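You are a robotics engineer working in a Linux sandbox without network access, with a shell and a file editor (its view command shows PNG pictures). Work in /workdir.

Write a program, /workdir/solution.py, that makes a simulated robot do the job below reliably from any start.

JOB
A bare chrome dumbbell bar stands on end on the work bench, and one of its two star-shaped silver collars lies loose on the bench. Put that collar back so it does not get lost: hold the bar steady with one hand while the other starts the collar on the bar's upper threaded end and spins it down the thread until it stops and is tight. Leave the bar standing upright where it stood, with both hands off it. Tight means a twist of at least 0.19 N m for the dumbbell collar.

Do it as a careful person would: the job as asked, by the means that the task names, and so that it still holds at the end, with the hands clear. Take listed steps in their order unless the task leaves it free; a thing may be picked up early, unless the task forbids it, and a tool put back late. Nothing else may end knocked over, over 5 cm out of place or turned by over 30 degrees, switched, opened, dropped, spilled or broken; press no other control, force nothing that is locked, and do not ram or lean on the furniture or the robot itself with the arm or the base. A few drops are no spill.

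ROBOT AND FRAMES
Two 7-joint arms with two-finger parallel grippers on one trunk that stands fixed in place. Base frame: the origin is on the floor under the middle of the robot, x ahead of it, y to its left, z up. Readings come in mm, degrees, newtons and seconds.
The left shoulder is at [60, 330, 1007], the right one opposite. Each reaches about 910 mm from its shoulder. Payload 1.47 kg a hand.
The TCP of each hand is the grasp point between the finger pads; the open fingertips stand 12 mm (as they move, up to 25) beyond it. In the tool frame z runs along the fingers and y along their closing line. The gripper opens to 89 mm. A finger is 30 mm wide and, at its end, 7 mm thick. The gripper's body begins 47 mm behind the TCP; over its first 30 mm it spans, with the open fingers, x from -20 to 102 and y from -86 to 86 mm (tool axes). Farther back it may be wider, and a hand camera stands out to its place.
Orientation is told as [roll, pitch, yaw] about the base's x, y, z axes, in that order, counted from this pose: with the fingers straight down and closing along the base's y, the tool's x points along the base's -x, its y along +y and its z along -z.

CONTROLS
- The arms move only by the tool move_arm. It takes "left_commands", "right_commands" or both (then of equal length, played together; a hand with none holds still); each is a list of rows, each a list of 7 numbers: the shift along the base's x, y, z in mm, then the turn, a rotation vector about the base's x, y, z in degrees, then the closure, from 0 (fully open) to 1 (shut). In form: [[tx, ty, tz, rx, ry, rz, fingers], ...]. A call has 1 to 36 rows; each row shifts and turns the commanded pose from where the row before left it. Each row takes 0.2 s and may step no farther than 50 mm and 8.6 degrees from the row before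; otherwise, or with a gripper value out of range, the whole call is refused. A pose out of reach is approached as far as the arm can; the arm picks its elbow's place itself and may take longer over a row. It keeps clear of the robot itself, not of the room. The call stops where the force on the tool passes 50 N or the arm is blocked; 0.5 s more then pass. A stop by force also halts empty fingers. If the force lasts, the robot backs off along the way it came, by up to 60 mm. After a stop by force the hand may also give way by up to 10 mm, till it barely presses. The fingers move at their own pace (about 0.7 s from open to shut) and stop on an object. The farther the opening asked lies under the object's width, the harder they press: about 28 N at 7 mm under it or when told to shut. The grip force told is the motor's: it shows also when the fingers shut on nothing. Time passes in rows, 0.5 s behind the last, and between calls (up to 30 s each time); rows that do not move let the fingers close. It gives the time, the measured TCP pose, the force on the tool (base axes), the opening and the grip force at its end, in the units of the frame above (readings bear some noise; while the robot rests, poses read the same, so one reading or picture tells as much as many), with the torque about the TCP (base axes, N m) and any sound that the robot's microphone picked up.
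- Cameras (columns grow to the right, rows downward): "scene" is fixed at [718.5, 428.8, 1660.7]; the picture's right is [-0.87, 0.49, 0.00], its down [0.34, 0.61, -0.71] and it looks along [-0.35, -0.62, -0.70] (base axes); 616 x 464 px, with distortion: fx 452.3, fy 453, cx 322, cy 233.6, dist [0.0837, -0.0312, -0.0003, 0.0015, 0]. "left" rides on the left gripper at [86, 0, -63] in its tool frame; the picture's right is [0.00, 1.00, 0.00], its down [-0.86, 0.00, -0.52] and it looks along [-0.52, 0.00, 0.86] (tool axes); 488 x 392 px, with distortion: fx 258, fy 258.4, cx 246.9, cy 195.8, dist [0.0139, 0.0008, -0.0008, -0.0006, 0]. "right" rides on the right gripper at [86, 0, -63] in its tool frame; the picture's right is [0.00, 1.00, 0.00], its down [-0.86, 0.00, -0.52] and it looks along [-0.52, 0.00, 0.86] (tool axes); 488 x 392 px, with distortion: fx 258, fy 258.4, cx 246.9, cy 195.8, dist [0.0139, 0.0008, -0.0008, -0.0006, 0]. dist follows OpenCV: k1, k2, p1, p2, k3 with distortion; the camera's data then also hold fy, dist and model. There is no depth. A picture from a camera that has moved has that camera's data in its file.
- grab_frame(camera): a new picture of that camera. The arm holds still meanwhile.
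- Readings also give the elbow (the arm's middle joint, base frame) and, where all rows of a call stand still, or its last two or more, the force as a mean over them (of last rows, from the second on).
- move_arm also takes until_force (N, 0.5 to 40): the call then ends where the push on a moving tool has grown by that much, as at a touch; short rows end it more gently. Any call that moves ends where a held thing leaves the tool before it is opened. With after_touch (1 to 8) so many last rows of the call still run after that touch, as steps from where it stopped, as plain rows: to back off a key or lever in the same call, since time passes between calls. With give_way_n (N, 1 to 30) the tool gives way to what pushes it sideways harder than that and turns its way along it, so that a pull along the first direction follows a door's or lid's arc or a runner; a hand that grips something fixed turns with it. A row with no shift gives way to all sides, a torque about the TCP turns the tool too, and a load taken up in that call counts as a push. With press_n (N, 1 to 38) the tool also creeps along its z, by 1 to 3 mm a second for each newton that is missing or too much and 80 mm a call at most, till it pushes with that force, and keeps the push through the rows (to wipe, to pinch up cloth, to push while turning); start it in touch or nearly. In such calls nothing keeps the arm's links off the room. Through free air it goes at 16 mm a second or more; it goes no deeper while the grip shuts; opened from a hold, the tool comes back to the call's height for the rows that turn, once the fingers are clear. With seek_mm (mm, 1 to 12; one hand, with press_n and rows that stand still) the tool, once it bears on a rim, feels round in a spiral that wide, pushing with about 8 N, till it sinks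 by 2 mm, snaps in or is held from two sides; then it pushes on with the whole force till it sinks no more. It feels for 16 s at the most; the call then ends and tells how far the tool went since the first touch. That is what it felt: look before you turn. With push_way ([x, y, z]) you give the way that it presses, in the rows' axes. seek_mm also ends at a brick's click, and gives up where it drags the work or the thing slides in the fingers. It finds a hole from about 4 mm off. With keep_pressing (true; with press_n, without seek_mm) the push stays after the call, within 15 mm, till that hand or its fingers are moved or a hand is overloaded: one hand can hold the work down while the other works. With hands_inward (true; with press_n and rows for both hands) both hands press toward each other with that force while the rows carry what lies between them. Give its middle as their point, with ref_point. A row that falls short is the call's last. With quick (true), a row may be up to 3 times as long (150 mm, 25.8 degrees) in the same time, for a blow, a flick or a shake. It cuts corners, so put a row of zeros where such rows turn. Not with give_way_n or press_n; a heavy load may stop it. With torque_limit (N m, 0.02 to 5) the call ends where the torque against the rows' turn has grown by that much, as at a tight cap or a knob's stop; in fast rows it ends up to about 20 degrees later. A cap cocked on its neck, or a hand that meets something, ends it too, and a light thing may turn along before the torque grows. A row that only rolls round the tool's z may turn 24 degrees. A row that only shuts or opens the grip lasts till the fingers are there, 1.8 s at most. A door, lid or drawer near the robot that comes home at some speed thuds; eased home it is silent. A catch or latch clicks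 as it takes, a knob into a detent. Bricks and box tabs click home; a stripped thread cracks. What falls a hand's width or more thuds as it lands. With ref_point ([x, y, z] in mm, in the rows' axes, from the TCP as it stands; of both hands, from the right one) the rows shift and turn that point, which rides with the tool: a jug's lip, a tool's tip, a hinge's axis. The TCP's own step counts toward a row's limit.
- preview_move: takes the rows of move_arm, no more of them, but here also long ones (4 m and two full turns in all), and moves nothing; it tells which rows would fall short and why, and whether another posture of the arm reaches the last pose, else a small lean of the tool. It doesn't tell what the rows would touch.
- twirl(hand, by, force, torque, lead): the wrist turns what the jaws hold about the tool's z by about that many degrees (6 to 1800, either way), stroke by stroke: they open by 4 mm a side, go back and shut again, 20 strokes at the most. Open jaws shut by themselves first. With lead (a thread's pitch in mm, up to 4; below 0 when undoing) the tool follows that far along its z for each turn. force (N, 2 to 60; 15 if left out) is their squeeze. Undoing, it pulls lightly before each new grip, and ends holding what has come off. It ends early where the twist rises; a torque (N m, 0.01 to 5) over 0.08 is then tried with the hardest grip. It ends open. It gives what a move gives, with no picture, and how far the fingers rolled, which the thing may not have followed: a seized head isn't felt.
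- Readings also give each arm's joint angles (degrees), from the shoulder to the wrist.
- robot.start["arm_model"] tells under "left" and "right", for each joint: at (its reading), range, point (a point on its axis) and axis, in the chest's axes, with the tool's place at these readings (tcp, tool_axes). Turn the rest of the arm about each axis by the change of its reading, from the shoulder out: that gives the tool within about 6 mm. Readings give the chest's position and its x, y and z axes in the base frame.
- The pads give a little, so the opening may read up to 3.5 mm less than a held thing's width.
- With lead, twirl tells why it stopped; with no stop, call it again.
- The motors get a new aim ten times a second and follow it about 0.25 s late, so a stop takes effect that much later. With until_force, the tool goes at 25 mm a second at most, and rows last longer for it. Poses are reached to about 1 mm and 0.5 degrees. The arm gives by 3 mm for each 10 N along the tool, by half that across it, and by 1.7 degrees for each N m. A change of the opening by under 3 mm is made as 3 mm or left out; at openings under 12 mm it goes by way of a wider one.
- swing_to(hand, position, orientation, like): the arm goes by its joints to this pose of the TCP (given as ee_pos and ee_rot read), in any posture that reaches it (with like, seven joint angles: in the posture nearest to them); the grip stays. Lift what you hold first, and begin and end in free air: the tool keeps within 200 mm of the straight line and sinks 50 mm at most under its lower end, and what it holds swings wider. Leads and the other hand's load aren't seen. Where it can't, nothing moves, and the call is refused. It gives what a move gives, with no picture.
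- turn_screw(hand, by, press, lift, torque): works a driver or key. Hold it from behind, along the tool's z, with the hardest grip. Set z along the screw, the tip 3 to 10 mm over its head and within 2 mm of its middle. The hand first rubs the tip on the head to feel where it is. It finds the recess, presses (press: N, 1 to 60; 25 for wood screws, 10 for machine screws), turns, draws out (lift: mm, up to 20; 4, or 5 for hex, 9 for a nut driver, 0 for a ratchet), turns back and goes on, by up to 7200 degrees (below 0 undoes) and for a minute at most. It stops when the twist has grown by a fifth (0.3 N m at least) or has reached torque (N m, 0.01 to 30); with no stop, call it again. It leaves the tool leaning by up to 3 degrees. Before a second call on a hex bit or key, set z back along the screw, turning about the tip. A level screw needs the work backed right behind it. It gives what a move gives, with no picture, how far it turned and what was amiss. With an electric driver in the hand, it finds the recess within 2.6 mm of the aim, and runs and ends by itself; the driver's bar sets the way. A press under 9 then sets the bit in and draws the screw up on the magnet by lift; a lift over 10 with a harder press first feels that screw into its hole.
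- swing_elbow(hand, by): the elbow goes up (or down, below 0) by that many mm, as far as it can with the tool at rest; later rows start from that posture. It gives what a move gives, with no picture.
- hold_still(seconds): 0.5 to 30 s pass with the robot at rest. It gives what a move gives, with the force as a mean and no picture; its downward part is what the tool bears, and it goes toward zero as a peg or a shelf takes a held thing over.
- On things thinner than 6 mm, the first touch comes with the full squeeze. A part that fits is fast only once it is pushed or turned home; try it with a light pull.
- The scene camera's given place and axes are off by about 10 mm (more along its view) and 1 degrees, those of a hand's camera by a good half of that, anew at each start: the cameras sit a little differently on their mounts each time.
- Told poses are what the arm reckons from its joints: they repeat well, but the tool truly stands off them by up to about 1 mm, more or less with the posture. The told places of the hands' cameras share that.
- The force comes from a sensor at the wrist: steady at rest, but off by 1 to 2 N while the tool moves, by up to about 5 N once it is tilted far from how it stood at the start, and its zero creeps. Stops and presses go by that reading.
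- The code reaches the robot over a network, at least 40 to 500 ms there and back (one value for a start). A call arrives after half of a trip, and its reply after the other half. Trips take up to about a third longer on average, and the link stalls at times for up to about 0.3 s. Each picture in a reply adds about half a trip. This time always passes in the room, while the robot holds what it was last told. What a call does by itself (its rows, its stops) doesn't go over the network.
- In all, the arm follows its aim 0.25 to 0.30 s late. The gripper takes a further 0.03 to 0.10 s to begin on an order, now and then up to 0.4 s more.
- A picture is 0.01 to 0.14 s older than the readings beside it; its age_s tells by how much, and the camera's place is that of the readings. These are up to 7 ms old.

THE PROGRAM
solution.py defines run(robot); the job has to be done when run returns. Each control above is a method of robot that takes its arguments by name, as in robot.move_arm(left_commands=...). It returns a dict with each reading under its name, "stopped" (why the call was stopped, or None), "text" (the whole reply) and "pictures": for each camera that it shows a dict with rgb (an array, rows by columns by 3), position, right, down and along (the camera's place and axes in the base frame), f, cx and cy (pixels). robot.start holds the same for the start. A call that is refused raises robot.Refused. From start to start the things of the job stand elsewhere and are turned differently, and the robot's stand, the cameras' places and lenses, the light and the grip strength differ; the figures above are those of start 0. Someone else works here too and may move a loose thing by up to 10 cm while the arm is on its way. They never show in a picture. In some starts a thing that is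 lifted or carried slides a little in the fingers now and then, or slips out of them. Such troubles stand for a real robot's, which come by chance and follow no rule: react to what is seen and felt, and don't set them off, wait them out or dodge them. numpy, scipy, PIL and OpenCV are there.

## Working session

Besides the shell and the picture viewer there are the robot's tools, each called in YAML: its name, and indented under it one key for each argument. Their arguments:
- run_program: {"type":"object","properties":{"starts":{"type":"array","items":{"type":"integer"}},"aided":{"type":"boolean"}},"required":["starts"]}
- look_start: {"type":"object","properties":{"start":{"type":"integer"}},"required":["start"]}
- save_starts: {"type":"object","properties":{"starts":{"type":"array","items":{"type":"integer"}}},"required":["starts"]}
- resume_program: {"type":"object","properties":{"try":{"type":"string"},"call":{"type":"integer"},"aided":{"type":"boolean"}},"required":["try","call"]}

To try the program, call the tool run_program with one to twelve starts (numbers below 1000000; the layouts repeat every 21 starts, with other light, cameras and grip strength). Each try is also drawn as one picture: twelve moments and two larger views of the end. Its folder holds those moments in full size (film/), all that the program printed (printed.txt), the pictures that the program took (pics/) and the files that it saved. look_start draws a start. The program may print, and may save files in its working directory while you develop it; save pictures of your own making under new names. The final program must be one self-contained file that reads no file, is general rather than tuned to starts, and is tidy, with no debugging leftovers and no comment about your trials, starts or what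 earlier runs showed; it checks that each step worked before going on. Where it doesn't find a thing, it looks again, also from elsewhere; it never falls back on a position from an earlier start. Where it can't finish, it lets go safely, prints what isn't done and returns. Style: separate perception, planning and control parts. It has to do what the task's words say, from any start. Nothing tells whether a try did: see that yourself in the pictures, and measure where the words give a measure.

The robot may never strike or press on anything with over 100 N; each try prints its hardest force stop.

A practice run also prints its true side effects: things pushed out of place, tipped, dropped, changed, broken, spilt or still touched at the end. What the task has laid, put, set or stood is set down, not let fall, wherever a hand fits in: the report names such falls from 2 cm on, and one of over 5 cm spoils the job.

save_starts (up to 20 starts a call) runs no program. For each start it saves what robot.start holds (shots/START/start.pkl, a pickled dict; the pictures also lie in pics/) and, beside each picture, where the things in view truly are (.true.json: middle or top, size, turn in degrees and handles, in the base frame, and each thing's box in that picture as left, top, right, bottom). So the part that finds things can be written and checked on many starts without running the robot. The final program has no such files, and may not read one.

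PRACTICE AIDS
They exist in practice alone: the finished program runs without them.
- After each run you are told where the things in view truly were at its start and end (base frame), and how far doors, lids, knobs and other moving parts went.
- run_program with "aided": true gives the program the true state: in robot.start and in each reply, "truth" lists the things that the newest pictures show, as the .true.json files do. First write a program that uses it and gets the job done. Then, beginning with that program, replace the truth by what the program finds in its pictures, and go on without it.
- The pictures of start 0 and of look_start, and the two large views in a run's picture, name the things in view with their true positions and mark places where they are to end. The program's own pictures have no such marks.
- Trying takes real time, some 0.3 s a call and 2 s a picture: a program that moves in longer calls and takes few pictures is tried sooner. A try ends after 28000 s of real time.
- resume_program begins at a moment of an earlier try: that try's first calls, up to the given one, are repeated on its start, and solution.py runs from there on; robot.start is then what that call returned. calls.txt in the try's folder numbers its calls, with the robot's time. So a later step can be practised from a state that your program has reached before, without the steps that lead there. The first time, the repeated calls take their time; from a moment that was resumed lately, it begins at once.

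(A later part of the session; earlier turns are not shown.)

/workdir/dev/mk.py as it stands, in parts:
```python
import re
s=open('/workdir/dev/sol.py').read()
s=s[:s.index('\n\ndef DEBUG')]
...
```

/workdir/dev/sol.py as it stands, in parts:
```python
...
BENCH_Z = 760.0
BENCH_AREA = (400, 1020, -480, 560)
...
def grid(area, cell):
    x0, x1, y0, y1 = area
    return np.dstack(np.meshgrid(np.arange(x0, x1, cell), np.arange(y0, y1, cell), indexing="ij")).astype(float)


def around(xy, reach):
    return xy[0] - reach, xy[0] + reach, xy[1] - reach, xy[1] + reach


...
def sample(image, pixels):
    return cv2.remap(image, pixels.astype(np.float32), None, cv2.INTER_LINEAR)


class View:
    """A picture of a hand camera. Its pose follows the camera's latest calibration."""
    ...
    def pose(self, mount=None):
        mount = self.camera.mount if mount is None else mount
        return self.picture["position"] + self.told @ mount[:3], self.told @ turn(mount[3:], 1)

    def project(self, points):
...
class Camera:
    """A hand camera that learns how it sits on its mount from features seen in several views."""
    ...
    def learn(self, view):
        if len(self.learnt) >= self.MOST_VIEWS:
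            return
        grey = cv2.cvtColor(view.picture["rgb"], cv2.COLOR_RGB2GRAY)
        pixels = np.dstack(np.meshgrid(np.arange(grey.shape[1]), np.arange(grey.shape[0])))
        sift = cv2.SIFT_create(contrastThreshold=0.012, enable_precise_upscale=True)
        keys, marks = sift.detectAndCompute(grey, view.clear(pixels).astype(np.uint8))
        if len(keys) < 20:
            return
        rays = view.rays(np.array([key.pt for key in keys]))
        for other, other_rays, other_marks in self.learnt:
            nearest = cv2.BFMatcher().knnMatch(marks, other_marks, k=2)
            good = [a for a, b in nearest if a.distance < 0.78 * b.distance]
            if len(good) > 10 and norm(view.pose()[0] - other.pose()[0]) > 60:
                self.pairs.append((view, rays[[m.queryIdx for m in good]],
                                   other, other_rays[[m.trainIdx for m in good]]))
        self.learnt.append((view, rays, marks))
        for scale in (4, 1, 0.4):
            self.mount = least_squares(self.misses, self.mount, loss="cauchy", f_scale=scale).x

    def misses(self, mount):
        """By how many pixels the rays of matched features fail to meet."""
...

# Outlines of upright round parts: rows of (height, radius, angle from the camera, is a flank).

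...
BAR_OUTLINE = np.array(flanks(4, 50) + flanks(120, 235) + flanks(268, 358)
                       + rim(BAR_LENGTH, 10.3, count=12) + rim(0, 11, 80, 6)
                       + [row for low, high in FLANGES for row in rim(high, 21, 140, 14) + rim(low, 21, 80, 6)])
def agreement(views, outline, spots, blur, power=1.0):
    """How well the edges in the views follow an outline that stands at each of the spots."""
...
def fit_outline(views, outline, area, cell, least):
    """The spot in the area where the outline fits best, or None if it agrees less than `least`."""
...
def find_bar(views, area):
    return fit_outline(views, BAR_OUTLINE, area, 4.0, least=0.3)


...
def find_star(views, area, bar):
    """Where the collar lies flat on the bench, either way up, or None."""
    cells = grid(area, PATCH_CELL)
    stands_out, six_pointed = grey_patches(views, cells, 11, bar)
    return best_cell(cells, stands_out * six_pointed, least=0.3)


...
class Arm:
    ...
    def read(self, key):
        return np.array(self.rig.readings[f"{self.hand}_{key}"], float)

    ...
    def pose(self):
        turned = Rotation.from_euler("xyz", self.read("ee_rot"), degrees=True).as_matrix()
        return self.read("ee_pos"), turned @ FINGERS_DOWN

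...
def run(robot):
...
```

run_program:
  starts: [1000,1001,1002,1003,1004,1005,1006,1007,1008,1009,1010,1011]

```text
start 1000: the program ran to its end; ended at 655 s after 301 calls; force stops 0; side effects: none; picture: runs/047_start1000/film.png
truly, at the start (base frame, mm): lower dumbbell middle [628.0, -250.0, 940.0], turned -86.0 degrees
truly, at the end (base frame, mm): lower dumbbell middle [627.0, -252.0, 940.0], turned -89.0 degrees; dumbbell collar middle [627.0, -252.0, 1050.0], turned -38.0 degrees; dumbbell collar middle [627.0, -252.0, 830.0], turned -89.0 degrees; duster middle [944.0, -335.0, 761.0], its own corners [[833.0, -455.0, 761.0], [1049.0, -449.0, 763.0], [1046.0, -231.0, 764.0], [831.0, -235.0, 762.0]], 100% lying open
truly, parts that move: backup disc case lid turns from 0 (shut) to 170 (open) degrees: -0 at the start, -0 to -0 on the way, -0 at the end; mix disc case lid turns from 0 (shut) to 170 (open) degrees: -0 at the start, -0 to -0 on the way, -0 at the end; kitchen scale tare button slides from 0 (shut) to 2 (open) mm: -0 at the start, -0 to -0 on the way, -0 at the end
The collar went 78 mm down the thread and holds against 0.25 N m.
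The bar stands 2 mm from where it stood.

start 1001: the program ran to its end; ended at 707 s after 300 calls; force stops 0; side effects: none; picture: runs/047_start1001/film.png
truly, at the start (base frame, mm): lower dumbbell middle [666.0, -194.0, 940.0], turned -51.0 degrees
truly, at the end (base frame, mm): lower dumbbell middle [664.0, -194.0, 940.0], turned -46.0 degrees; dumbbell collar middle [664.0, -194.0, 1050.0], turned -35.0 degrees; dumbbell collar middle [664.0, -194.0, 830.0], turned -46.0 degrees; duster middle [894.0, -285.0, 761.0], its own corners [[783.0, -405.0, 761.0], [999.0, -399.0, 763.0], [996.0, -181.0, 764.0], [781.0, -185.0, 762.0]], 100% lying open; rechargeable cell middle [879.0, -511.0, 767.0], turned -55.0 degrees; mug middle [850.0, -640.0, 807.0], turned -90.0 degrees; rechargeable cell middle [950.0, -483.0, 767.0], turned 12.0 degrees
truly, parts that move: backup disc case lid turns from 0 (shut) to 170 (open) degrees: -0 at the start, -0 to -0 on the way, -0 at the end; mix disc case lid turns from 0 (shut) to 170 (open) degrees: -0 at the start, -0 to -0 on the way, -0 at the end; kitchen scale tare button slides from 0 (shut) to 2 (open) mm: -0 at the start, -0 to -0 on the way, -0 at the end
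The collar went 78 mm down the thread and holds against 0.45 N m.
The bar stands 4 mm from where it stood.

start 1002: the program ran to its end; ended at 554 s after 294 calls; force stops 0; side effects: none; picture: runs/047_start1002/film.png
truly, at the start (base frame, mm): lower dumbbell middle [616.0, -28.0, 940.0], turned 72.0 degrees
truly, at the end (base frame, mm): lower dumbbell middle [615.0, -28.0, 940.0], turned 55.0 degrees; dumbbell collar middle [615.0, -28.0, 1050.0], turned -55.0 degrees; dumbbell collar middle [615.0, -28.0, 830.0], turned 55.0 degrees; duster middle [844.0, -285.0, 761.0], its own corners [[733.0, -405.0, 761.0], [949.0, -399.0, 763.0], [946.0, -181.0, 764.0], [731.0, -185.0, 762.0]], 100% lying open; backup disc case lid middle [780.0, 160.0, 770.0], turned to -0.0 degrees (shut 0.0, open 170.0)
truly, parts that move: backup disc case lid turns from 0 (shut) to 170 (open) degrees: -0 at the start, -0 to -0 on the way, -0 at the end; mix disc case lid turns from 0 (shut) to 170 (open) degrees: -0 at the start, -0 to -0 on the way, -0 at the end; kitchen scale tare button slides from 0 (shut) to 2 (open) mm: -0 at the start, -0 to -0 on the way, -0 at the end
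The collar slipped from the fingers.
The collar went 78 mm down the thread and holds against 0.24 N m.
The bar stands 3 mm from where it stood.

start 1003: the program ran to its end; ended at 618 s after 309 calls; force stops 0; side effects: none; picture: runs/047_start1003/film.png
truly, at the start (base frame, mm): lower dumbbell middle [710.0, -98.0, 940.0], turned 130.0 degrees
truly, at the end (base frame, mm): lower dumbbell middle [708.0, -100.0, 940.0], turned 134.0 degrees; dumbbell collar middle [708.0, -100.0, 1050.0], turned -69.0 degrees; dumbbell collar middle [708.0, -100.0, 830.0], turned 134.0 degrees; duster middle [944.0, -235.0, 761.0], its own corners [[833.0, -355.0, 761.0], [1049.0, -349.0, 763.0], [1046.0, -131.0, 764.0], [831.0, -135.0, 762.0]], 100% lying open; rechargeable cell middle [929.0, -461.0, 767.0], turned -55.0 degrees
truly, parts that move: backup disc case lid turns from 0 (shut) to 170 (open) degrees: -0 at the start, -0 to -0 on the way, -0 at the end; mix disc case lid turns from 0 (shut) to 170 (open) degrees: -0 at the start, -0 to -0 on the way, -0 at the end; kitchen scale tare button slides from 0 (shut) to 2 (open) mm: -0 at the start, -0 to -0 on the way, -0 at the end
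The collar went 79 mm down the thread and holds against 0.27 N m.
The bar stands 3 mm from where it stood.

start 1004: the program ran to its end; ended at 569 s after 290 calls; force stops 0; side effects: none; picture: runs/047_start1004/film.png
truly, at the start (base frame, mm): lower dumbbell middle [591.0, -111.0, 940.0], turned -33.0 degrees
truly, at the end (base frame, mm): lower dumbbell middle [590.0, -113.0, 940.0], turned -30.0 degrees; dumbbell collar middle [590.0, -113.0, 1050.0], turned -24.0 degrees; dumbbell collar middle [590.0, -112.0, 830.0], turned -30.0 degrees; duster middle [844.0, -335.0, 761.0], its own corners [[733.0, -455.0, 761.0], [949.0, -449.0, 763.0], [946.0, -231.0, 764.0], [731.0, -235.0, 762.0]], 100% lying open
truly, parts that move: backup disc case lid turns from 0 (shut) to 170 (open) degrees: -0 at the start, -0 to -0 on the way, -0 at the end; mix disc case lid turns from 0 (shut) to 170 (open) degrees: -0 at the start, -0 to -0 on the way, -0 at the end; kitchen scale tare button slides from 0 (shut) to 2 (open) mm: -0 at the start, -0 to -0 on the way, -0 at the end
The collar went 78 mm down the thread and holds against 0.30 N m.
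The bar stands 2 mm from where it stood.

start 1005: the program ran to its end; ended at 662 s after 365 calls; force stops 0; side effects: none; picture: runs/047_start1005/film.png
truly, at the start (base frame, mm): lower dumbbell middle [784.0, -79.0, 940.0], turned 9.0 degrees
truly, at the end (base frame, mm): lower dumbbell middle [781.0, -81.0, 940.0], turned 6.0 degrees; dumbbell collar middle [781.0, -81.0, 1050.0], turned -45.0 degrees; dumbbell collar middle [781.0, -81.0, 830.0], turned 6.0 degrees; duster middle [894.0, -285.0, 761.0], its own corners [[783.0, -405.0, 761.0], [999.0, -399.0, 763.0], [996.0, -181.0, 764.0], [781.0, -185.0, 762.0]], 100% lying open; rubber stamp middle [1000.0, 0.0, 799.0], turned -90.0 degrees; backup disc case lid middle [830.0, 160.0, 770.0], turned to -0.0 degrees (shut 0.0, open 170.0); backup disc middle [828.0, 160.0, 765.0], turned -90.0 degrees; backup disc case middle [836.0, 160.0, 764.0], turned -90.0 degrees
truly, parts that move: backup disc case lid turns from 0 (shut) to 170 (open) degrees: -0 at the start, -0 to -0 on the way, -0 at the end; desk fan vanes turns from 0 (shut) to 180 (open) degrees: -0 at the start, -0 to -0 on the way, -0 at the end; desk fan speed dial turns from 0 (shut) to 120 (open) degrees: 0 at the start, 0 to 0 on the way, 0 at the end; mix disc case lid turns from 0 (shut) to 170 (open) degrees: -0 at the start, -0 to -0 on the way, -0 at the end; kitchen scale tare button slides from 0 (shut) to 2 (open) mm: -0 at the start, -0 to -0 on the way, -0 at the end
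The collar slipped from the fingers.
The collar slipped from the fingers.
The collar slipped from the fingers.
The collar went 78 mm down the thread and holds against 0.36 N m.
The bar stands 3 mm from where it stood.

start 1006: the program ran to its end; ended at 631 s after 311 calls; force stops 0; side effects: none; picture: runs/047_start1006/film.png
truly, at the start (base frame, mm): lower dumbbell middle [554.0, 69.0, 940.0], turned 155.0 degrees
truly, at the end (base frame, mm): lower dumbbell middle [552.0, 67.0, 940.0], turned 157.0 degrees; dumbbell collar middle [552.0, 67.0, 1050.0], turned -13.0 degrees; dumbbell collar middle [552.0, 67.0, 830.0], turned 157.0 degrees; duster middle [894.0, -235.0, 761.0], its own corners [[783.0, -355.0, 761.0], [999.0, -349.0, 763.0], [996.0, -131.0, 764.0], [781.0, -135.0, 762.0]], 100% lying open
truly, parts that move: backup disc case lid turns from 0 (shut) to 170 (open) degrees: -0 at the start, -0 to -0 on the way, -0 at the end; mix disc case lid turns from 0 (shut) to 170 (open) degrees: -0 at the start, -0 to -0 on the way, -0 at the end; kitchen scale tare button slides from 0 (shut) to 2 (open) mm: -0 at the start, -0 to -0 on the way, -0 at the end
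The collar went 78 mm down the thread and holds against 0.37 N m.
The bar stands 5 mm from where it stood.

start 1007: the program ran to its end; ended at 1011 s after 527 calls; force stops 0; side effects: none; picture: runs/047_start1007/film.png
truly, at the start (base frame, mm): lower dumbbell middle [570.0, -36.0, 940.0], turned 116.0 degrees
truly, at the end (base frame, mm): lower dumbbell middle [568.0, -39.0, 940.0], turned 121.0 degrees; dumbbell collar middle [568.0, -39.0, 830.0], turned 121.0 degrees; duster middle [894.0, -285.0, 761.0], its own corners [[783.0, -405.0, 761.0], [999.0, -399.0, 763.0], [996.0, -181.0, 764.0], [781.0, -185.0, 762.0]], 100% lying open
truly, parts that move: backup disc case lid turns from 0 (shut) to 170 (open) degrees: -0 at the start, -0 to -0 on the way, -0 at the end; mix disc case lid turns from 0 (shut) to 170 (open) degrees: -0 at the start, -0 to -0 on the way, -0 at the end; kitchen scale tare button slides from 0 (shut) to 2 (open) mm: -0 at the start, -0 to -0 on the way, -0 at the end
The collar slipped from the fingers.
The collar slipped from the fingers.
Not done: screwing the collar on tight (the collar could not be started on the thread).
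The bar stands 6 mm from where it stood.

start 1008: the program ran to its end; ended at 594 s after 290 calls; force stops 0; side effects: none; picture: runs/047_start1008/film.png
truly, at the start (base frame, mm): lower dumbbell middle [540.0, -277.0, 940.0], turned -178.0 degrees
truly, at the end (base frame, mm): lower dumbbell middle [539.0, -278.0, 940.0], turned 177.0 degrees; dumbbell collar middle [539.0, -278.0, 1050.0], turned -24.0 degrees; dumbbell collar middle [539.0, -278.0, 830.0], turned 177.0 degrees
truly, parts that move: backup disc case lid turns from 0 (shut) to 170 (open) degrees: -0 at the start, -0 to -0 on the way, -0 at the end; mix disc case lid turns from 0 (shut) to 170 (open) degrees: -0 at the start, -0 to -0 on the way, -0 at the end; kitchen scale tare button slides from 0 (shut) to 2 (open) mm: -0 at the start, -0 to -0 on the way, -0 at the end
The collar went 78 mm down the thread and holds against 0.36 N m.
The bar stands 1 mm from where it stood.

start 1009: the program ran to its end; ended at 900 s after 424 calls; force stops 0; side effects: none; picture: runs/047_start1009/film.png
truly, at the start (base frame, mm): lower dumbbell middle [883.0, -73.0, 940.0], turned 0.0 degrees
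truly, at the end (base frame, mm): lower dumbbell middle [878.0, -76.0, 940.0], turned -12.0 degrees; dumbbell collar middle [878.0, -76.0, 1050.0], turned -77.0 degrees; dumbbell collar middle [878.0, -76.0, 830.0], turned -12.0 degrees; duster middle [894.0, -235.0, 761.0], its own corners [[783.0, -355.0, 761.0], [999.0, -349.0, 763.0], [996.0, -131.0, 764.0], [781.0, -135.0, 762.0]], 100% lying open; rubber stamp middle [1000.0, 50.0, 799.0], turned -90.0 degrees; rechargeable cell middle [879.0, -461.0, 767.0], turned -55.0 degrees; desk fan vanes middle [1143.0, -120.0, 1025.0], turned to -0.0 degrees (shut 0.0, open 180.0); rechargeable cell middle [950.0, -433.0, 767.0], turned 12.0 degrees; desk fan speed dial middle [1115.0, -120.0, 807.0], turned to 0.0 degrees (shut 0.0, open 120.0); backup disc case lid middle [830.0, 210.0, 770.0], turned to -0.0 degrees (shut 0.0, open 170.0); backup disc middle [828.0, 210.0, 765.0], turned -90.0 degrees; backup disc case middle [836.0, 210.0, 764.0], turned -90.0 degrees; desk fan middle [1185.0, -120.0, 959.0], turned -90.0 degrees
truly, parts that move: desk fan vanes turns from 0 (shut) to 180 (open) degrees: -0 at the start, -0 to -0 on the way, -0 at the end; desk fan speed dial turns from 0 (shut) to 120 (open) degrees: 0 at the start, 0 to 0 on the way, 0 at the end; backup disc case lid turns from 0 (shut) to 170 (open) degrees: -0 at the start, -0 to -0 on the way, -0 at the end; spray bottle trigger turns from 0 (shut) to 20 (open) degrees: -0 at the start, -0 to -0 on the way, -0 at the end; mix disc case lid turns from 0 (shut) to 170 (open) degrees: -0 at the start, -0 to -0 on the way, -0 at the end; kitchen scale tare button slides from 0 (shut) to 2 (open) mm: -0 at the start, -0 to -0 on the way, -0 at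 the end
The collar slipped from the fingers.
The collar slipped from the fingers.
The collar went 78 mm down the thread and holds against 0.39 N m.
The bar stands 8 mm from where it stood.

start 1010: the program ran to its end; ended at 600 s after 290 calls; force stops 0; side effects: none; picture: runs/047_start1010/film.png
truly, at the start (base frame, mm): lower dumbbell middle [716.0, -126.0, 940.0], turned 161.0 degrees
truly, at the end (base frame, mm): lower dumbbell middle [714.0, -126.0, 940.0], turned 162.0 degrees; dumbbell collar middle [714.0, -126.0, 1050.0], turned -37.0 degrees; dumbbell collar middle [714.0, -126.0, 830.0], turned 162.0 degrees; duster middle [944.0, -335.0, 761.0], its own corners [[833.0, -455.0, 761.0], [1049.0, -449.0, 763.0], [1046.0, -231.0, 764.0], [831.0, -235.0, 762.0]], 100% lying open
truly, parts that move: backup disc case lid turns from 0 (shut) to 170 (open) degrees: -0 at the start, -0 to -0 on the way, -0 at the end; mix disc case lid turns from 0 (shut) to 170 (open) degrees: -0 at the start, -0 to -0 on the way, -0 at the end; kitchen scale tare button slides from 0 (shut) to 2 (open) mm: -0 at the start, -0 to -0 on the way, -0 at the end
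The collar went 78 mm down the thread and holds against 0.44 N m.
The bar stands 2 mm from where it stood.

start 1011: the program ran to its end; ended at 138 s after 72 calls; force stops 0; side effects: none; picture: runs/047_start1011/film.png
truly, at the start (base frame, mm): lower dumbbell middle [555.0, -6.0, 940.0], turned 88.0 degrees
truly, at the end (base frame, mm): lower dumbbell middle [555.0, -6.0, 940.0], turned 88.0 degrees
Not done: screwing the collar on tight (the bar and the loose collar were not both found).
```

View /workdir/runs/047_start1007/film.png

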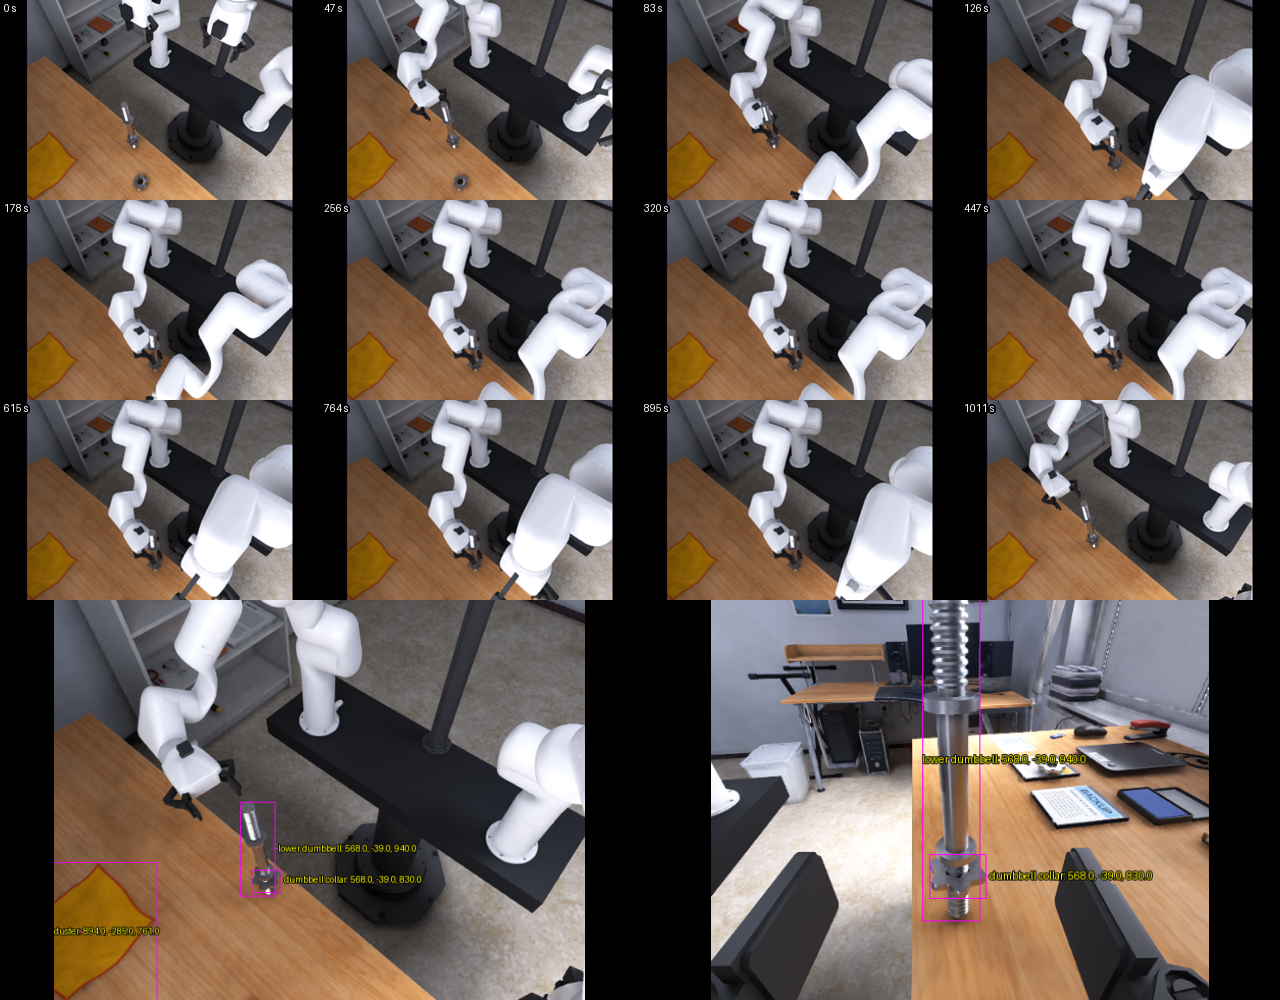

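View /workdir/runs/047_start1011/film.png

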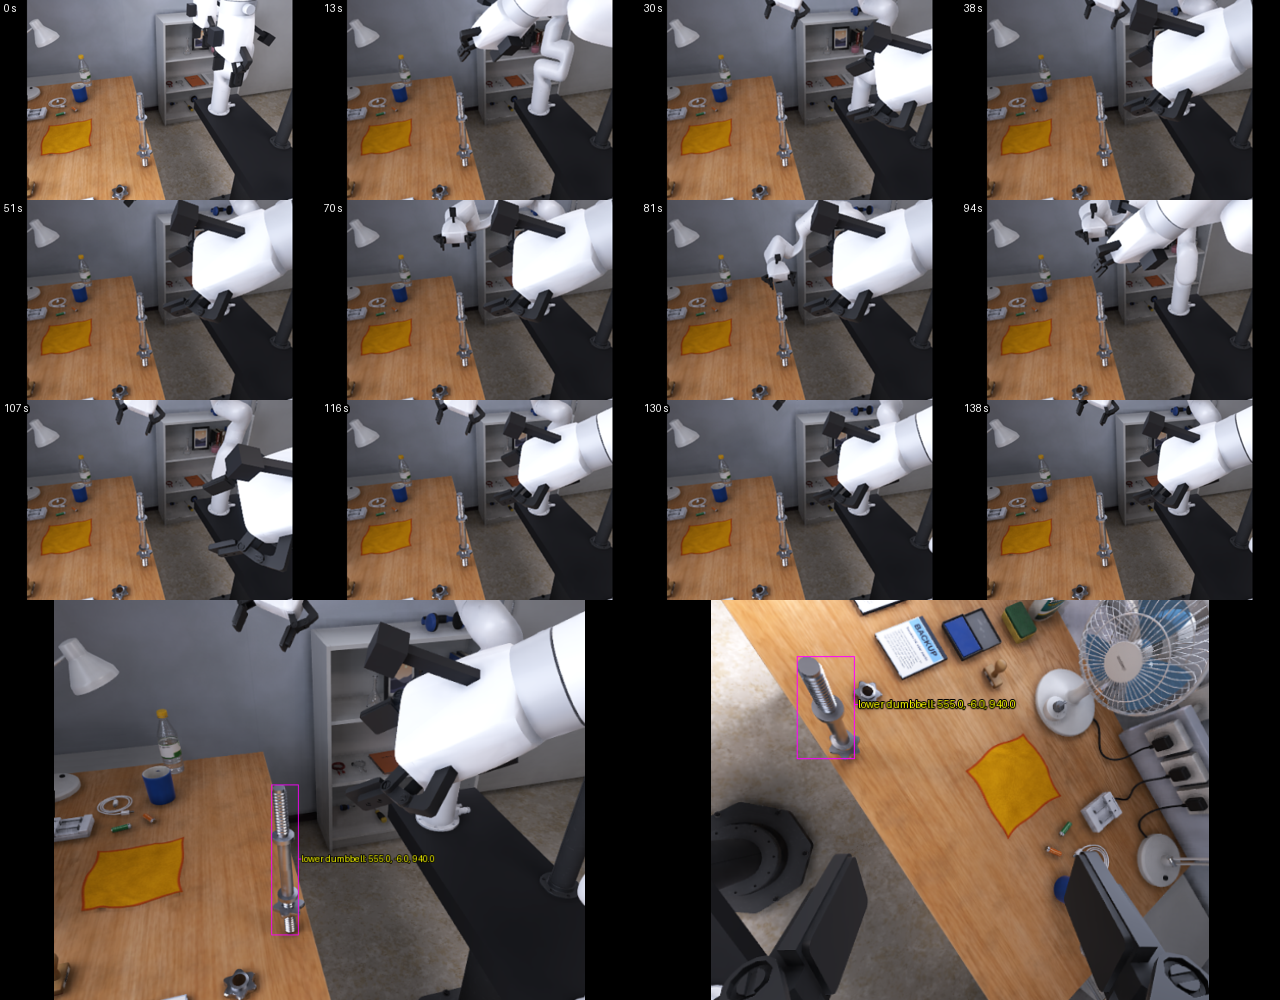

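```bash
cd /workdir/runs; ls 047_start1011/pics | tr '\n' ' '; echo; ls 047_start1007/pics | grep png | tr '\n' ' ' | cut -c1-1800; echo; cat 047_start1011/pics/$(ls 047_start1011/pics | grep json | head -4 | tail -1) | tr -d ' \n' | cut -c1-600; echo; cat ../dev/data.py
```

```text
000_left.json 000_left.png 000_right.json 000_right.png 000_scene.json 000_scene.png 004_left.json 004_left.png 006_left.json 006_left.png 009_left.json 009_left.png 014_right.json 014_right.png 016_right.json 016_right.png 019_right.json 019_right.png 023_left.json 023_left.png 025_left.json 025_left.png 028_left.json 028_left.png 033_right.json 033_right.png 035_right.json 035_right.png 038_right.json 038_right.png 043_right.json 043_right.png 047_right.json 047_right.png 050_right.json 050_right.png 057_left.json 057_left.png 059_left.json 059_left.png 062_left.json 062_left.png 067_right.json 067_right.png 069_right.json 069_right.png 072_right.json 072_right.png 076_left.json 076_left.png 078_left.json 078_left.png 081_left.json 081_left.png 086_right.json 086_right.png 088_right.json 088_right.png 091_right.json 091_right.png 
000_left.png 000_right.png 000_scene.png 004_left.png 006_left.png 009_left.png 014_right.png 016_right.png 019_right.png 024_right.png 027_right.png 038_left.png 042_left.png 060_left.png 102_left.png 106_left.png 109_left.png 113_left.png 120_left.png 144_left.png 147_left.png 153_left.png 156_left.png 162_left.png 166_left.png 171_left.png 175_left.png 180_left.png 184_left.png 189_left.png 193_left.png 198_left.png 202_left.png 207_left.png 211_left.png 216_left.png 219_left.png 225_left.png 228_left.png 234_left.png 237_left.png 242_left.png 246_left.png 251_left.png 254_left.png 260_left.png 263_left.png 269_left.png 272_left.png 277_left.png 281_left.png 286_left.png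 289_left.png 295_left.png 298_left.png 303_left.png 306_left.png 312_left.png 315_left.png 320_left.png 324_left.png 329_left.png 332_left.png 337_left.png 341_left.png 346_left.png 349_left.png 354_left.png 358_left.png 363_left.png 366_left.png 371_left.png 375_left.png 380_left.png 383_left.png 388_left.png 392_left.png 397_left.png 400_left.png 405_left.png 408_left.png 414_left.png 417_left.png 422_left.png 425_left.png 430_left.png 434_left.png 439_left.png 442_left.png 447_left.png 450_left.png 456_left.png 459_left.png 464_left.png 467_left.png 472_left.png 476_left.png 481_left.png 484_left.png 489_left.png 492_left.png 497_left.png 501_left.png 506_left.png 509_left.png 514_left.png 517_left.png 523_left.png 526_left.png 531_left.png 534_left.png 539_left.png 542_left.png 548_left.png 551_left.png 582_right.png 

{"position":[481.2,399.2,1419.4],"right":[-0.3,-0.8514,0.4304],"down":[-0.9342,0.171,-0.313],"along":[0.1929,-0.496,-0.8467],"f":258.0,"cx":246.9,"cy":195.8,"fy":258.4,"dist":[0.0139,0.0008,-0.0008,-0.0006,0],"model":"radial","age_s":0.124}

import glob,pickle,numpy as np
np.set_printoptions(precision=2,suppress=True,linewidth=200)
def load(run):
    out=[pickle.load(open(f,'rb')) for f in sorted(glob.glob(f'/workdir/runs/{run}/v*.pkl'))]
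    for i,v in enumerate(out): v['i']=i
    return out
def runs(*pats): return [d.split('/')[-1] for p in pats for d in sorted(glob.glob(f'/workdir/runs/{p}_start*'))]
```

```bash
cd /workdir/dev; cat > pics.py <<'EOF'
import glob,json,numpy as np,cv2
np.set_printoptions(precision=2,suppress=True,linewidth=200)
def load(run):
    out=[]
    for f in sorted(glob.glob(f'/workdir/runs/{run}/pics/*.png')):
        n,cam=f.split('/')[-1][:-4].split('_')
        if int(n)==0 or cam=='scene': continue
        p=json.load(open(f[:-4]+'.json'))
        for k in('position','right','down','along'): p[k]=np.array(p[k])
        p['rgb']=cv2.imread(f)[...,::-1].copy()
        out.append((int(n),cam,p))
    return out
EOF
python - <<'EOF'
import sol,pics
from sol import *
sol.DEBUG=lambda *a: print('   #',*a)
D=pics.load('047_start1011'); C={'left':Camera(),'right':Camera()}
V={}
def get(ns):
    out=[]
    for n,cam,p in D:
        if n in ns:
            V[n]=View(p,C[cam]); C[cam].learn(V[n]); out.append(V[n])
    return out
for ns in ([4,6,9,14,16,19],[23,25,28,33,35,38],[43,47,50],[57,59,62,67,69,72],[76,78,81,86,88,91]):
    vs=get(ns); print(ns,C['left'].mount,C['right'].mount)
    if len(ns)==6:
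        bar=find_bar(vs,BENCH_AREA); print(bar)
        print(find_star(vs,BENCH_AREA,np.array([555,-6.])))
    else:
        for v in vs: print(v.pose()[0],find_bar([v],around([555,-6.],130)))
ims=[p['rgb'] for n,c,p in D if n in (4,6,9,14,16,19,43,47,50)]
cv2.imwrite('/workdir/dev/m1011.png',np.vstack([np.hstack(ims[i:i+3]) for i in (0,3,6)])[...,::-1])
D=pics.load('047_start1007')
ims=[p['rgb'] for n,c,p in D if n in (120,144,147,153,156,162)]
cv2.imwrite('/workdir/dev/m1007.png',np.vstack([np.hstack(ims[i:i+3]) for i in (0,3)])[...,::-1])
EOF
```

```text
[4, 6, 9, 14, 16, 19] [ -1.81   0.52 -20.49   0.28   0.55  -0.89] [-115.07  157.89 -181.71    6.99    4.3    10.81]
   # fit 124 [553.1  -7.7] 0.28
None
   # star [668. 102.] 0.35 0.133
[668. 102.]
[23, 25, 28, 33, 35, 38] [ -1.87  -2.85 -14.23   0.1    0.39  -0.28] [-81.71  78.91  58.81   5.03   6.05   1.12]
   # fit 124 [553.9  -5.8] 0.36
[553.9  -5.8]
   # star [670. 100.] 0.573 0.18
[670. 100.]
[43, 47, 50] [ -1.87  -2.85 -14.23   0.1    0.39  -0.28] [-87.81  91.94  11.59   4.58   5.73   0.77]
   # fit 124 [468.3 -43.4] 0.32
[ 433.39 -271.63 1037.94] [468.3 -43.4]
   # fit 124 [476.6 -66.3] 0.3
[ 428.37 -334.46 1038.06] None
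   # fit 124 [491.7 -85.9] 0.29
[ 428.16 -354.34 1038.36] None
[57, 59, 62, 67, 69, 72] [ -1.8   -2.35 -14.5    0.14   0.41  -0.38] [-87.81  91.94  11.59   4.58   5.73   0.77]
   # fit 124 [553.7  -5.9] 0.28
None
   # star [666. 102.] 0.478 0.099
[666. 102.]
[76, 78, 81, 86, 88, 91] [ -1.8   -2.35 -14.5    0.14   0.41  -0.38] [-87.81  91.94  11.59   4.58   5.73   0.77]
   # fit 124 [554.2  -5.8] 0.3
None
   # star [668. 102.] 0.551 0.153
[668. 102.]
```

View /workdir/dev/m1011.png

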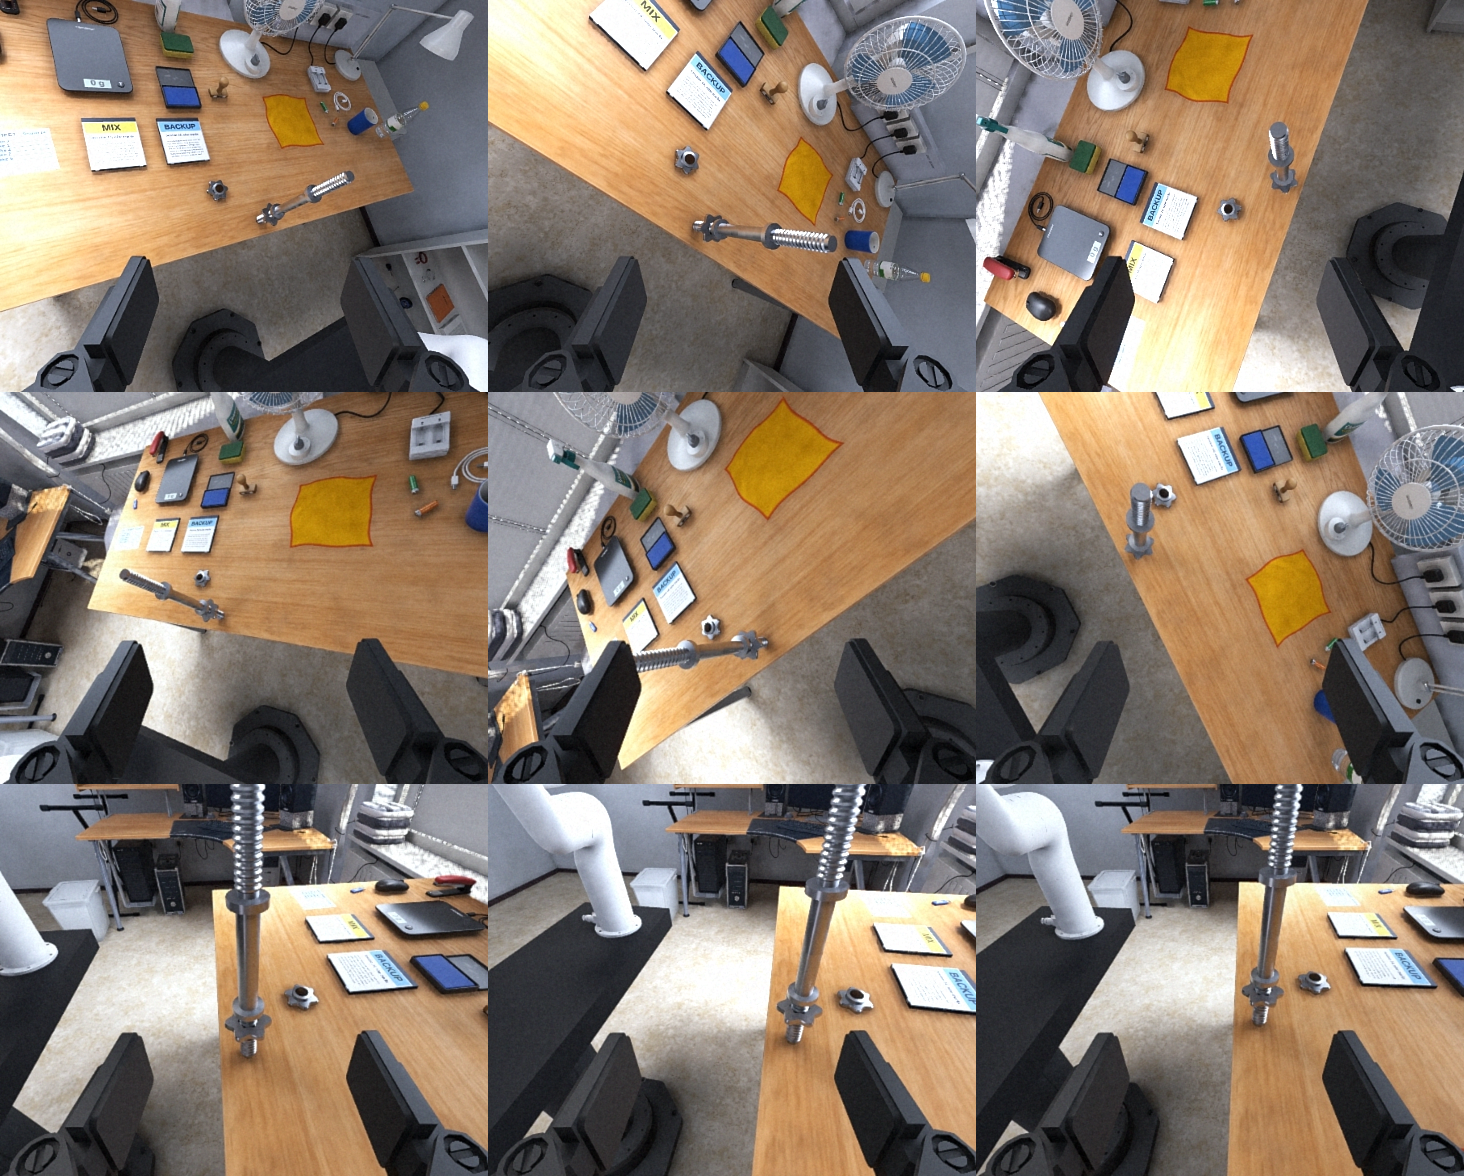

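View /workdir/dev/m1007.png

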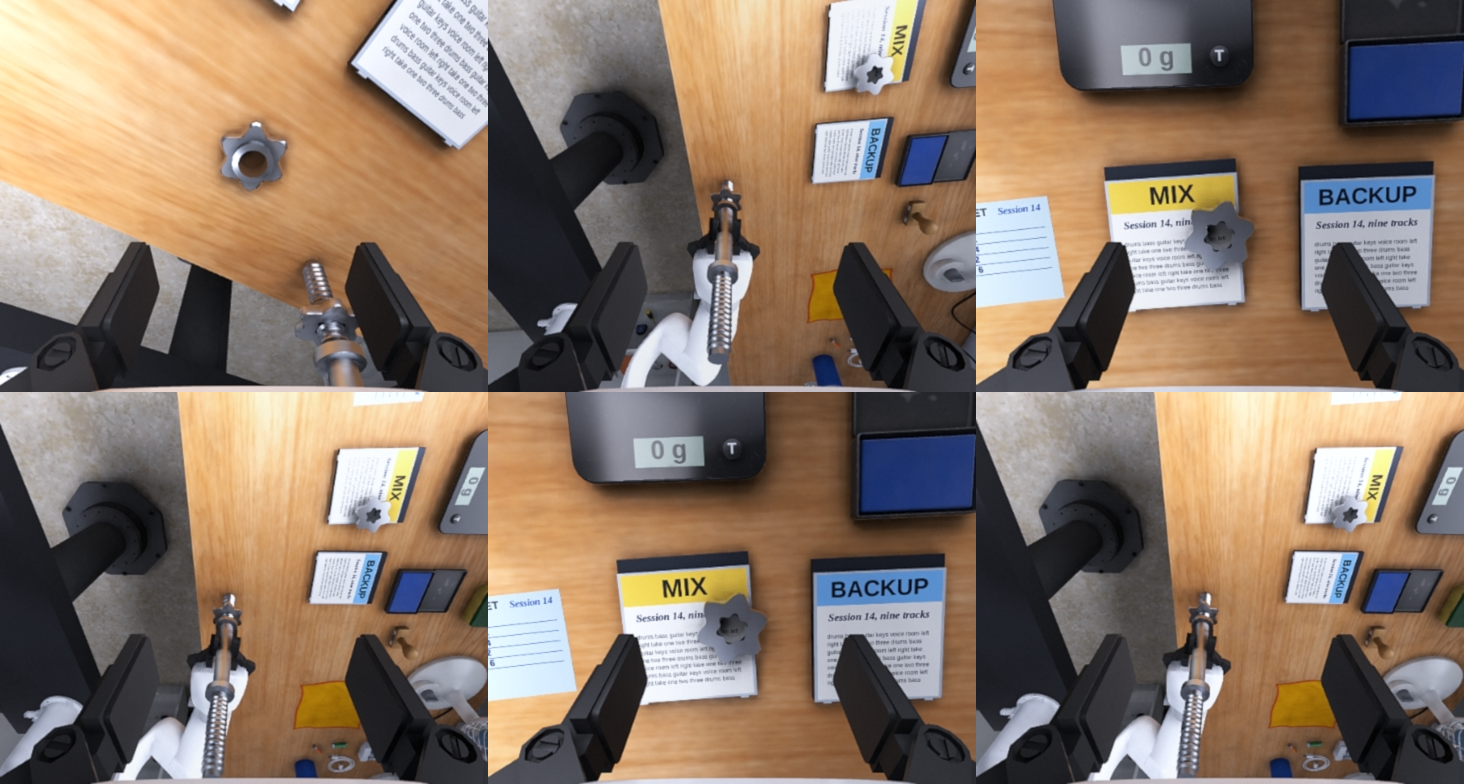

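```bash
cd /workdir/dev; python - <<'EOF'
import sol,pics
from sol import *
D=pics.load('047_start1011'); c=Camera()
for n,cam,p in D:
    if n in (14,16,19):
        c.learn(View(p,c)); print(n,c.mount,[len(x[1]) for x in c.pairs])
for one,r1,two,r2 in c.pairs:
    k=Camera(); k.pairs=[(one,r1,two,r2)]
    m=np.abs(k.misses(np.zeros(6))[6:]); print(len(m),np.histogram(m,[0,1,2,4,8,12,20,50,1e4])[0])
    bad=m>12
    print('  same ray:',(norm(r1-r2,axis=1)<0.01).sum(), (r1[norm(r1-r2,axis=1)<0.01][:6,:2]/r1[norm(r1-r2,axis=1)<0.01][:6,2:]*258+[247,196]).round().tolist())
EOF
nproc; ls ../runs | grep -cE '^(031|043|044|047|030|035|037|045)_'
```

```text
14 [0. 0. 0. 0. 0. 0.] []
16 [-38.4   89.3    0.37  -0.18   7.52  -0.06] [142]
19 [-115.07  157.89 -181.71    6.99    4.3    10.81] [142, 107, 129]
142 [96 16  6  0  3  0  8 13]
  same ray: 0 []
107 [35 35  7  5  3  6  4 12]
  same ray: 0 []
129 [43 54  7  2  1  3 13  6]
  same ray: 0 []
2
71
```

```bash
cd /workdir/dev; cat > calib.py <<'EOF'
import sol,pics,glob,json,pickle,sys,os
from sol import *
from multiprocessing import Pool
cv2.setNumThreads(1)
BAR={}
for f in glob.glob('/workdir/shots/*/start.pkl'):
    n=int(f.split('/')[-2])
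    for j in glob.glob(f'/workdir/shots/{n}/**/*.true.json',recursive=True):
        t=json.load(open(j)); t=t if isinstance(t,list) else t.get('things',t)
        for x in t:
            if x['name']=='lower dumbbell': BAR[n%21]=np.array(x['centre'][:2])
def variant(weight,kind):
    class Cam(Camera):
        def learn(s,view):
            old=sol.least_squares; sol.least_squares=lambda f,x,**k: type('R',(),{'x':x})
            n=len(s.learnt); Camera.learn(s,view); sol.least_squares=old
            if len(s.learnt)==n: return
            for scale in (4,1,0.4):
                def f(m):
                    r=s.misses(m)[6:]
                    r=r/np.sqrt(1+(r/scale)**2) if kind=='gm' else np.sign(r)*scale*np.sqrt(np.log1p((r/scale)**2))
                    return np.r_[weight*m/s.MOUNT_SPREAD,r]
                s.mount=least_squares(f,s.mount).x
    return Cam
VAR={'old':Camera,'c.3':variant(.3,'c'),'c.6':variant(.6,'c'),'g.3':variant(.3,'gm'),'g.6':variant(.6,'gm')}
def one(run):
    D=pics.load(run); bar=BAR[int(run.split('start')[1])%21]; out={}
    for name,K in VAR.items():
        C={'left':K(),'right':K()}; V=[View(p,C[c]) for n,c,p in D[:8]]; res=[]
        def fit(vs):
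            s=fit_outline(vs,BAR_OUTLINE,around(bar,30),4.0,-1); return [norm(s-bar),agreement(vs,BAR_OUTLINE,s[None],1.0)[0]]
        for v in V[:6]: v.camera.learn(v)
        res+=fit(V[:6])+[norm(C['left'].mount[:3]),norm(C['right'].mount[:3])]
        if run!='047_start1011':
            V[6].camera.learn(V[6]); res+=fit(V[6:7])+fit(V[7:8])
        else: res+=[np.nan]*4
        out[name]=res
    return run,out
if __name__=='__main__':
    runs=[d.split('/')[-1] for p in('031','043','044','047') for d in sorted(glob.glob(f'/workdir/runs/{p}_*'))]
    print(len(BAR),len(runs))
    R=dict(Pool(2).map(one,runs)); pickle.dump(R,open('calib.pkl','wb'))
    for name in VAR:
        A=np.array([R[r][name] for r in runs]); print(name,' survey err,score | mountL,R | far err,score | near err,score')
        for q in (0,10,50,90,100): print('  ',q,np.nanpercentile(A,q,axis=0))
EOF
time timeout 570 python calib.py
```

```text
21 48
old  survey err,score | mountL,R | far err,score | near err,score
   0 [0.28 0.28 1.93 2.66 0.72 0.53 0.14 0.45]
   10 [0.66 0.52 3.16 3.24 0.99 0.57 1.03 0.51]
   50 [1.57 0.56 7.41 7.36 2.47 0.63 2.16 0.58]
   90 [ 2.96  0.59 14.67 12.26  4.36  0.69  4.47  0.65]
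   100 [  4.24   0.62  33.78 266.82  10.1    0.74   7.37   0.7 ]
c.3  survey err,score | mountL,R | far err,score | near err,score
   0 [0.4  0.28 1.89 2.65 0.63 0.53 0.36 0.45]
   10 [0.62 0.53 3.14 3.25 0.97 0.57 0.95 0.5 ]
   50 [1.53 0.56 7.12 6.89 2.48 0.63 2.19 0.58]
   90 [ 2.83  0.59 12.21 11.23  4.35  0.69  4.47  0.64]
   100 [  4.24   0.63  18.09 132.41  10.     0.74   7.37   0.7 ]
c.6  survey err,score | mountL,R | far err,score | near err,score
   0 [0.22 0.51 1.16 1.38 0.57 0.53 0.4  0.45]
   10 [0.94 0.53 2.66 2.86 1.   0.57 0.97 0.49]
   50 [1.71 0.56 5.39 5.59 2.33 0.62 2.2  0.58]
   90 [2.54 0.59 8.35 9.22 3.75 0.69 4.32 0.65]
   100 [ 4.42  0.63 11.83 20.28  9.9   0.74  7.45  0.7 ]
g.3  survey err,score | mountL,R | far err,score | near err,score
   0 [0.22 0.51 1.23 1.94 0.57 0.53 0.28 0.45]
   10 [0.75 0.53 3.02 2.9  1.13 0.57 1.04 0.5 ]
   50 [1.43 0.56 6.72 6.06 2.4  0.63 2.19 0.58]
   90 [ 2.72  0.6  10.04 10.5   3.97  0.68  4.34  0.65]
   100 [ 4.38  0.62 16.98 23.36 10.11  0.74  9.14  0.67]
g.6  survey err,score | mountL,R | far err,score | near err,score
   0 [0.1  0.5  0.72 1.24 0.63 0.53 0.36 0.45]
   10 [0.97 0.52 2.44 2.59 1.1  0.58 1.13 0.5 ]
   50 [1.82 0.56 4.8  5.36 2.4  0.62 2.12 0.57]
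   90 [2.58 0.59 7.26 7.75 3.75 0.68 3.9  0.65]
   100 [ 4.66  0.62  9.82 18.83  9.7   0.74  8.64  0.67]
real	3m9.011s
user	6m4.715s
sys	0m4.552s
```

```bash
cd /workdir/dev; python - <<'EOF'
import pickle,numpy as np
np.set_printoptions(precision=2,suppress=True,linewidth=200)
R=pickle.load(open('calib.pkl','rb'))
for r in R:
    a=np.array(R[r]['g.6'])
    if r.endswith('1011') or a[3]>9 or a[4]>5 or a[6]>5.5: print(r,a,np.array(R[r]['old']))
EOF
python - <<'EOF'
s=open('/workdir/dev/sol.py').read()
old=s[s.index('        for scale in (4, 1, 0.4):'):s.index('# Outlines of upright round parts')]
new='''        for doubt in (4, 1, 0.4):
            self.mount = least_squares(self.misses, self.mount, bounds=(-4 * self.MOUNT_SPREAD, 4 * self.MOUNT_SPREAD),
                                       args=(doubt,)).x

    def misses(self, mount, doubt):
        """By how many pixels the rays of matched features fail to meet. No match counts for more than `doubt`."""
        misses = [0.6 * mount / self.MOUNT_SPREAD]
        for one, one_rays, two, two_rays in self.pairs:
            (o1, a1), (o2, a2) = one.pose(mount), two.pose(mount)
            d1, d2 = one_rays @ a1.T, two_rays @ a2.T
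            n1, n2 = np.cross(o2 - o1, d1), np.cross(o2 - o1, d2)
            miss = one.picture["f"] * (n1 * d2).sum(1) / np.sqrt((n1 * n1 + n2 * n2).sum(1))
            misses.append(miss / np.hypot(1, miss / doubt))
        return np.concatenate(misses)


'''
s=s.replace(old,new)
s=s.replace('''        for doubt in (4, 1, 0.4):
            self.mount = least_squares(self.misses, self.mount, bounds=(-4 * self.MOUNT_SPREAD, 4 * self.MOUNT_SPREAD),
                                       args=(doubt,)).x
''','''        most = 3 * self.MOUNT_SPREAD
        for doubt in (4, 1, 0.4):
            self.mount = least_squares(self.misses, self.mount, bounds=(-most, most), args=(doubt,)).x
''')
open('/workdir/dev/sol.py','w').write(s)
EOF
python - <<'EOF'
import sol,pics
from sol import *
sol.DEBUG=lambda *a: print('   #',*a)
D=pics.load('047_start1011'); C={'left':Camera(),'right':Camera()}
V={}
for n,cam,p in D:
    if n in (4,6,9,14,16,19,43):
        V[n]=View(p,C[cam]); C[cam].learn(V[n]); print(n,C[cam].mount)
    if n==19: vs=list(V.values()); b=find_bar(vs,BENCH_AREA); print(find_star(vs,BENCH_AREA,b))
    if n in(43,47,50): print(find_bar([View(p,C[cam])],around([555,-6.],130)))
# rectified close-up of the collar for its outline
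D=pics.load('047_start1007'); C=Camera(); out=[]
for n,cam,p in D:
    if cam=='left' and n<=162:
        v=View(p,C); C.learn(v)
        if n in(120,147,156):
            cells=grid((500,900,150,500),2.0); print(n,v.pose()[0])
            for h in (12,18,28):
                pass
            a=(560,900,130,470)
            px=v.project(np.dstack([grid(a,0.8),np.full(grid(a,0.8).shape[:2],BENCH_Z+(12 if n==120 else 28))]))
            out.append(sample(p['rgb'],px))
cv2.imwrite('m.png',np.hstack(out)[...,::-1])
EOF
```

```text
043_start200 [1.97 0.57 4.36 2.97 5.47 0.55 3.67 0.53] [1.61 0.58 6.87 3.32 5.26 0.53 2.85 0.51]
043_start202 [2.15 0.58 4.9  5.3  4.69 0.6  8.64 0.62] [2.91 0.58 7.41 5.89 4.36 0.6  7.37 0.56]
043_start206 [1.28 0.5  6.92 3.25 9.7  0.58 2.72 0.45] [ 0.28  0.53 14.16  2.95 10.1   0.56  2.33  0.46]
043_start209 [ 2.06  0.52  1.14 18.83  1.34  0.68  1.41  0.64] [ 0.3   0.55  2.17 25.36  1.08  0.69  1.64  0.65]
044_start223 [ 0.1   0.57  4.84 10.47  1.5   0.66  0.36  0.66] [ 0.82  0.57  7.41 12.64  1.66  0.68  1.43  0.66]
047_start1007 [2.22 0.52 6.19 9.9  3.41 0.68 2.16 0.59] [ 1.56  0.55 12.7  10.48  4.44  0.66  2.01  0.58]
047_start1011 [1.3  0.57 6.2  1.24  nan  nan  nan  nan] [  2.55   0.28  20.57 266.82    nan    nan    nan    nan]
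4 [0. 0. 0. 0. 0. 0.]
6 [-3.88 -1.05 -0.85  0.15  0.01 -0.06]
9 [-1.84 -3.68 -4.64  0.13  0.44 -0.39]
14 [0. 0. 0. 0. 0. 0.]
16 [ 0.78  0.48 -0.23 -0.28 -0.11  0.09]
19 [ 0.86  0.05  0.89 -0.28 -0.08  0.34]
   # fit 124 [556.2  -5.5] 0.57
   # star [670.  98.] 0.564 0.1
[670.  98.]
43 [ 0.22  2.07 -2.84 -0.18 -0.09  0.56]
   # fit 124 [554.1  -5.4] 0.67
[554.1  -5.4]
   # fit 124 [553.8  -4.3] 0.69
[553.8  -4.3]
   # fit 124 [554.1  -4.2] 0.68
[554.1  -4.2]
120 [736.49 293.21 982.98]
147 [ 907.76  295.64 1011.04]
156 [ 907.62  297.6  1013.61]
```

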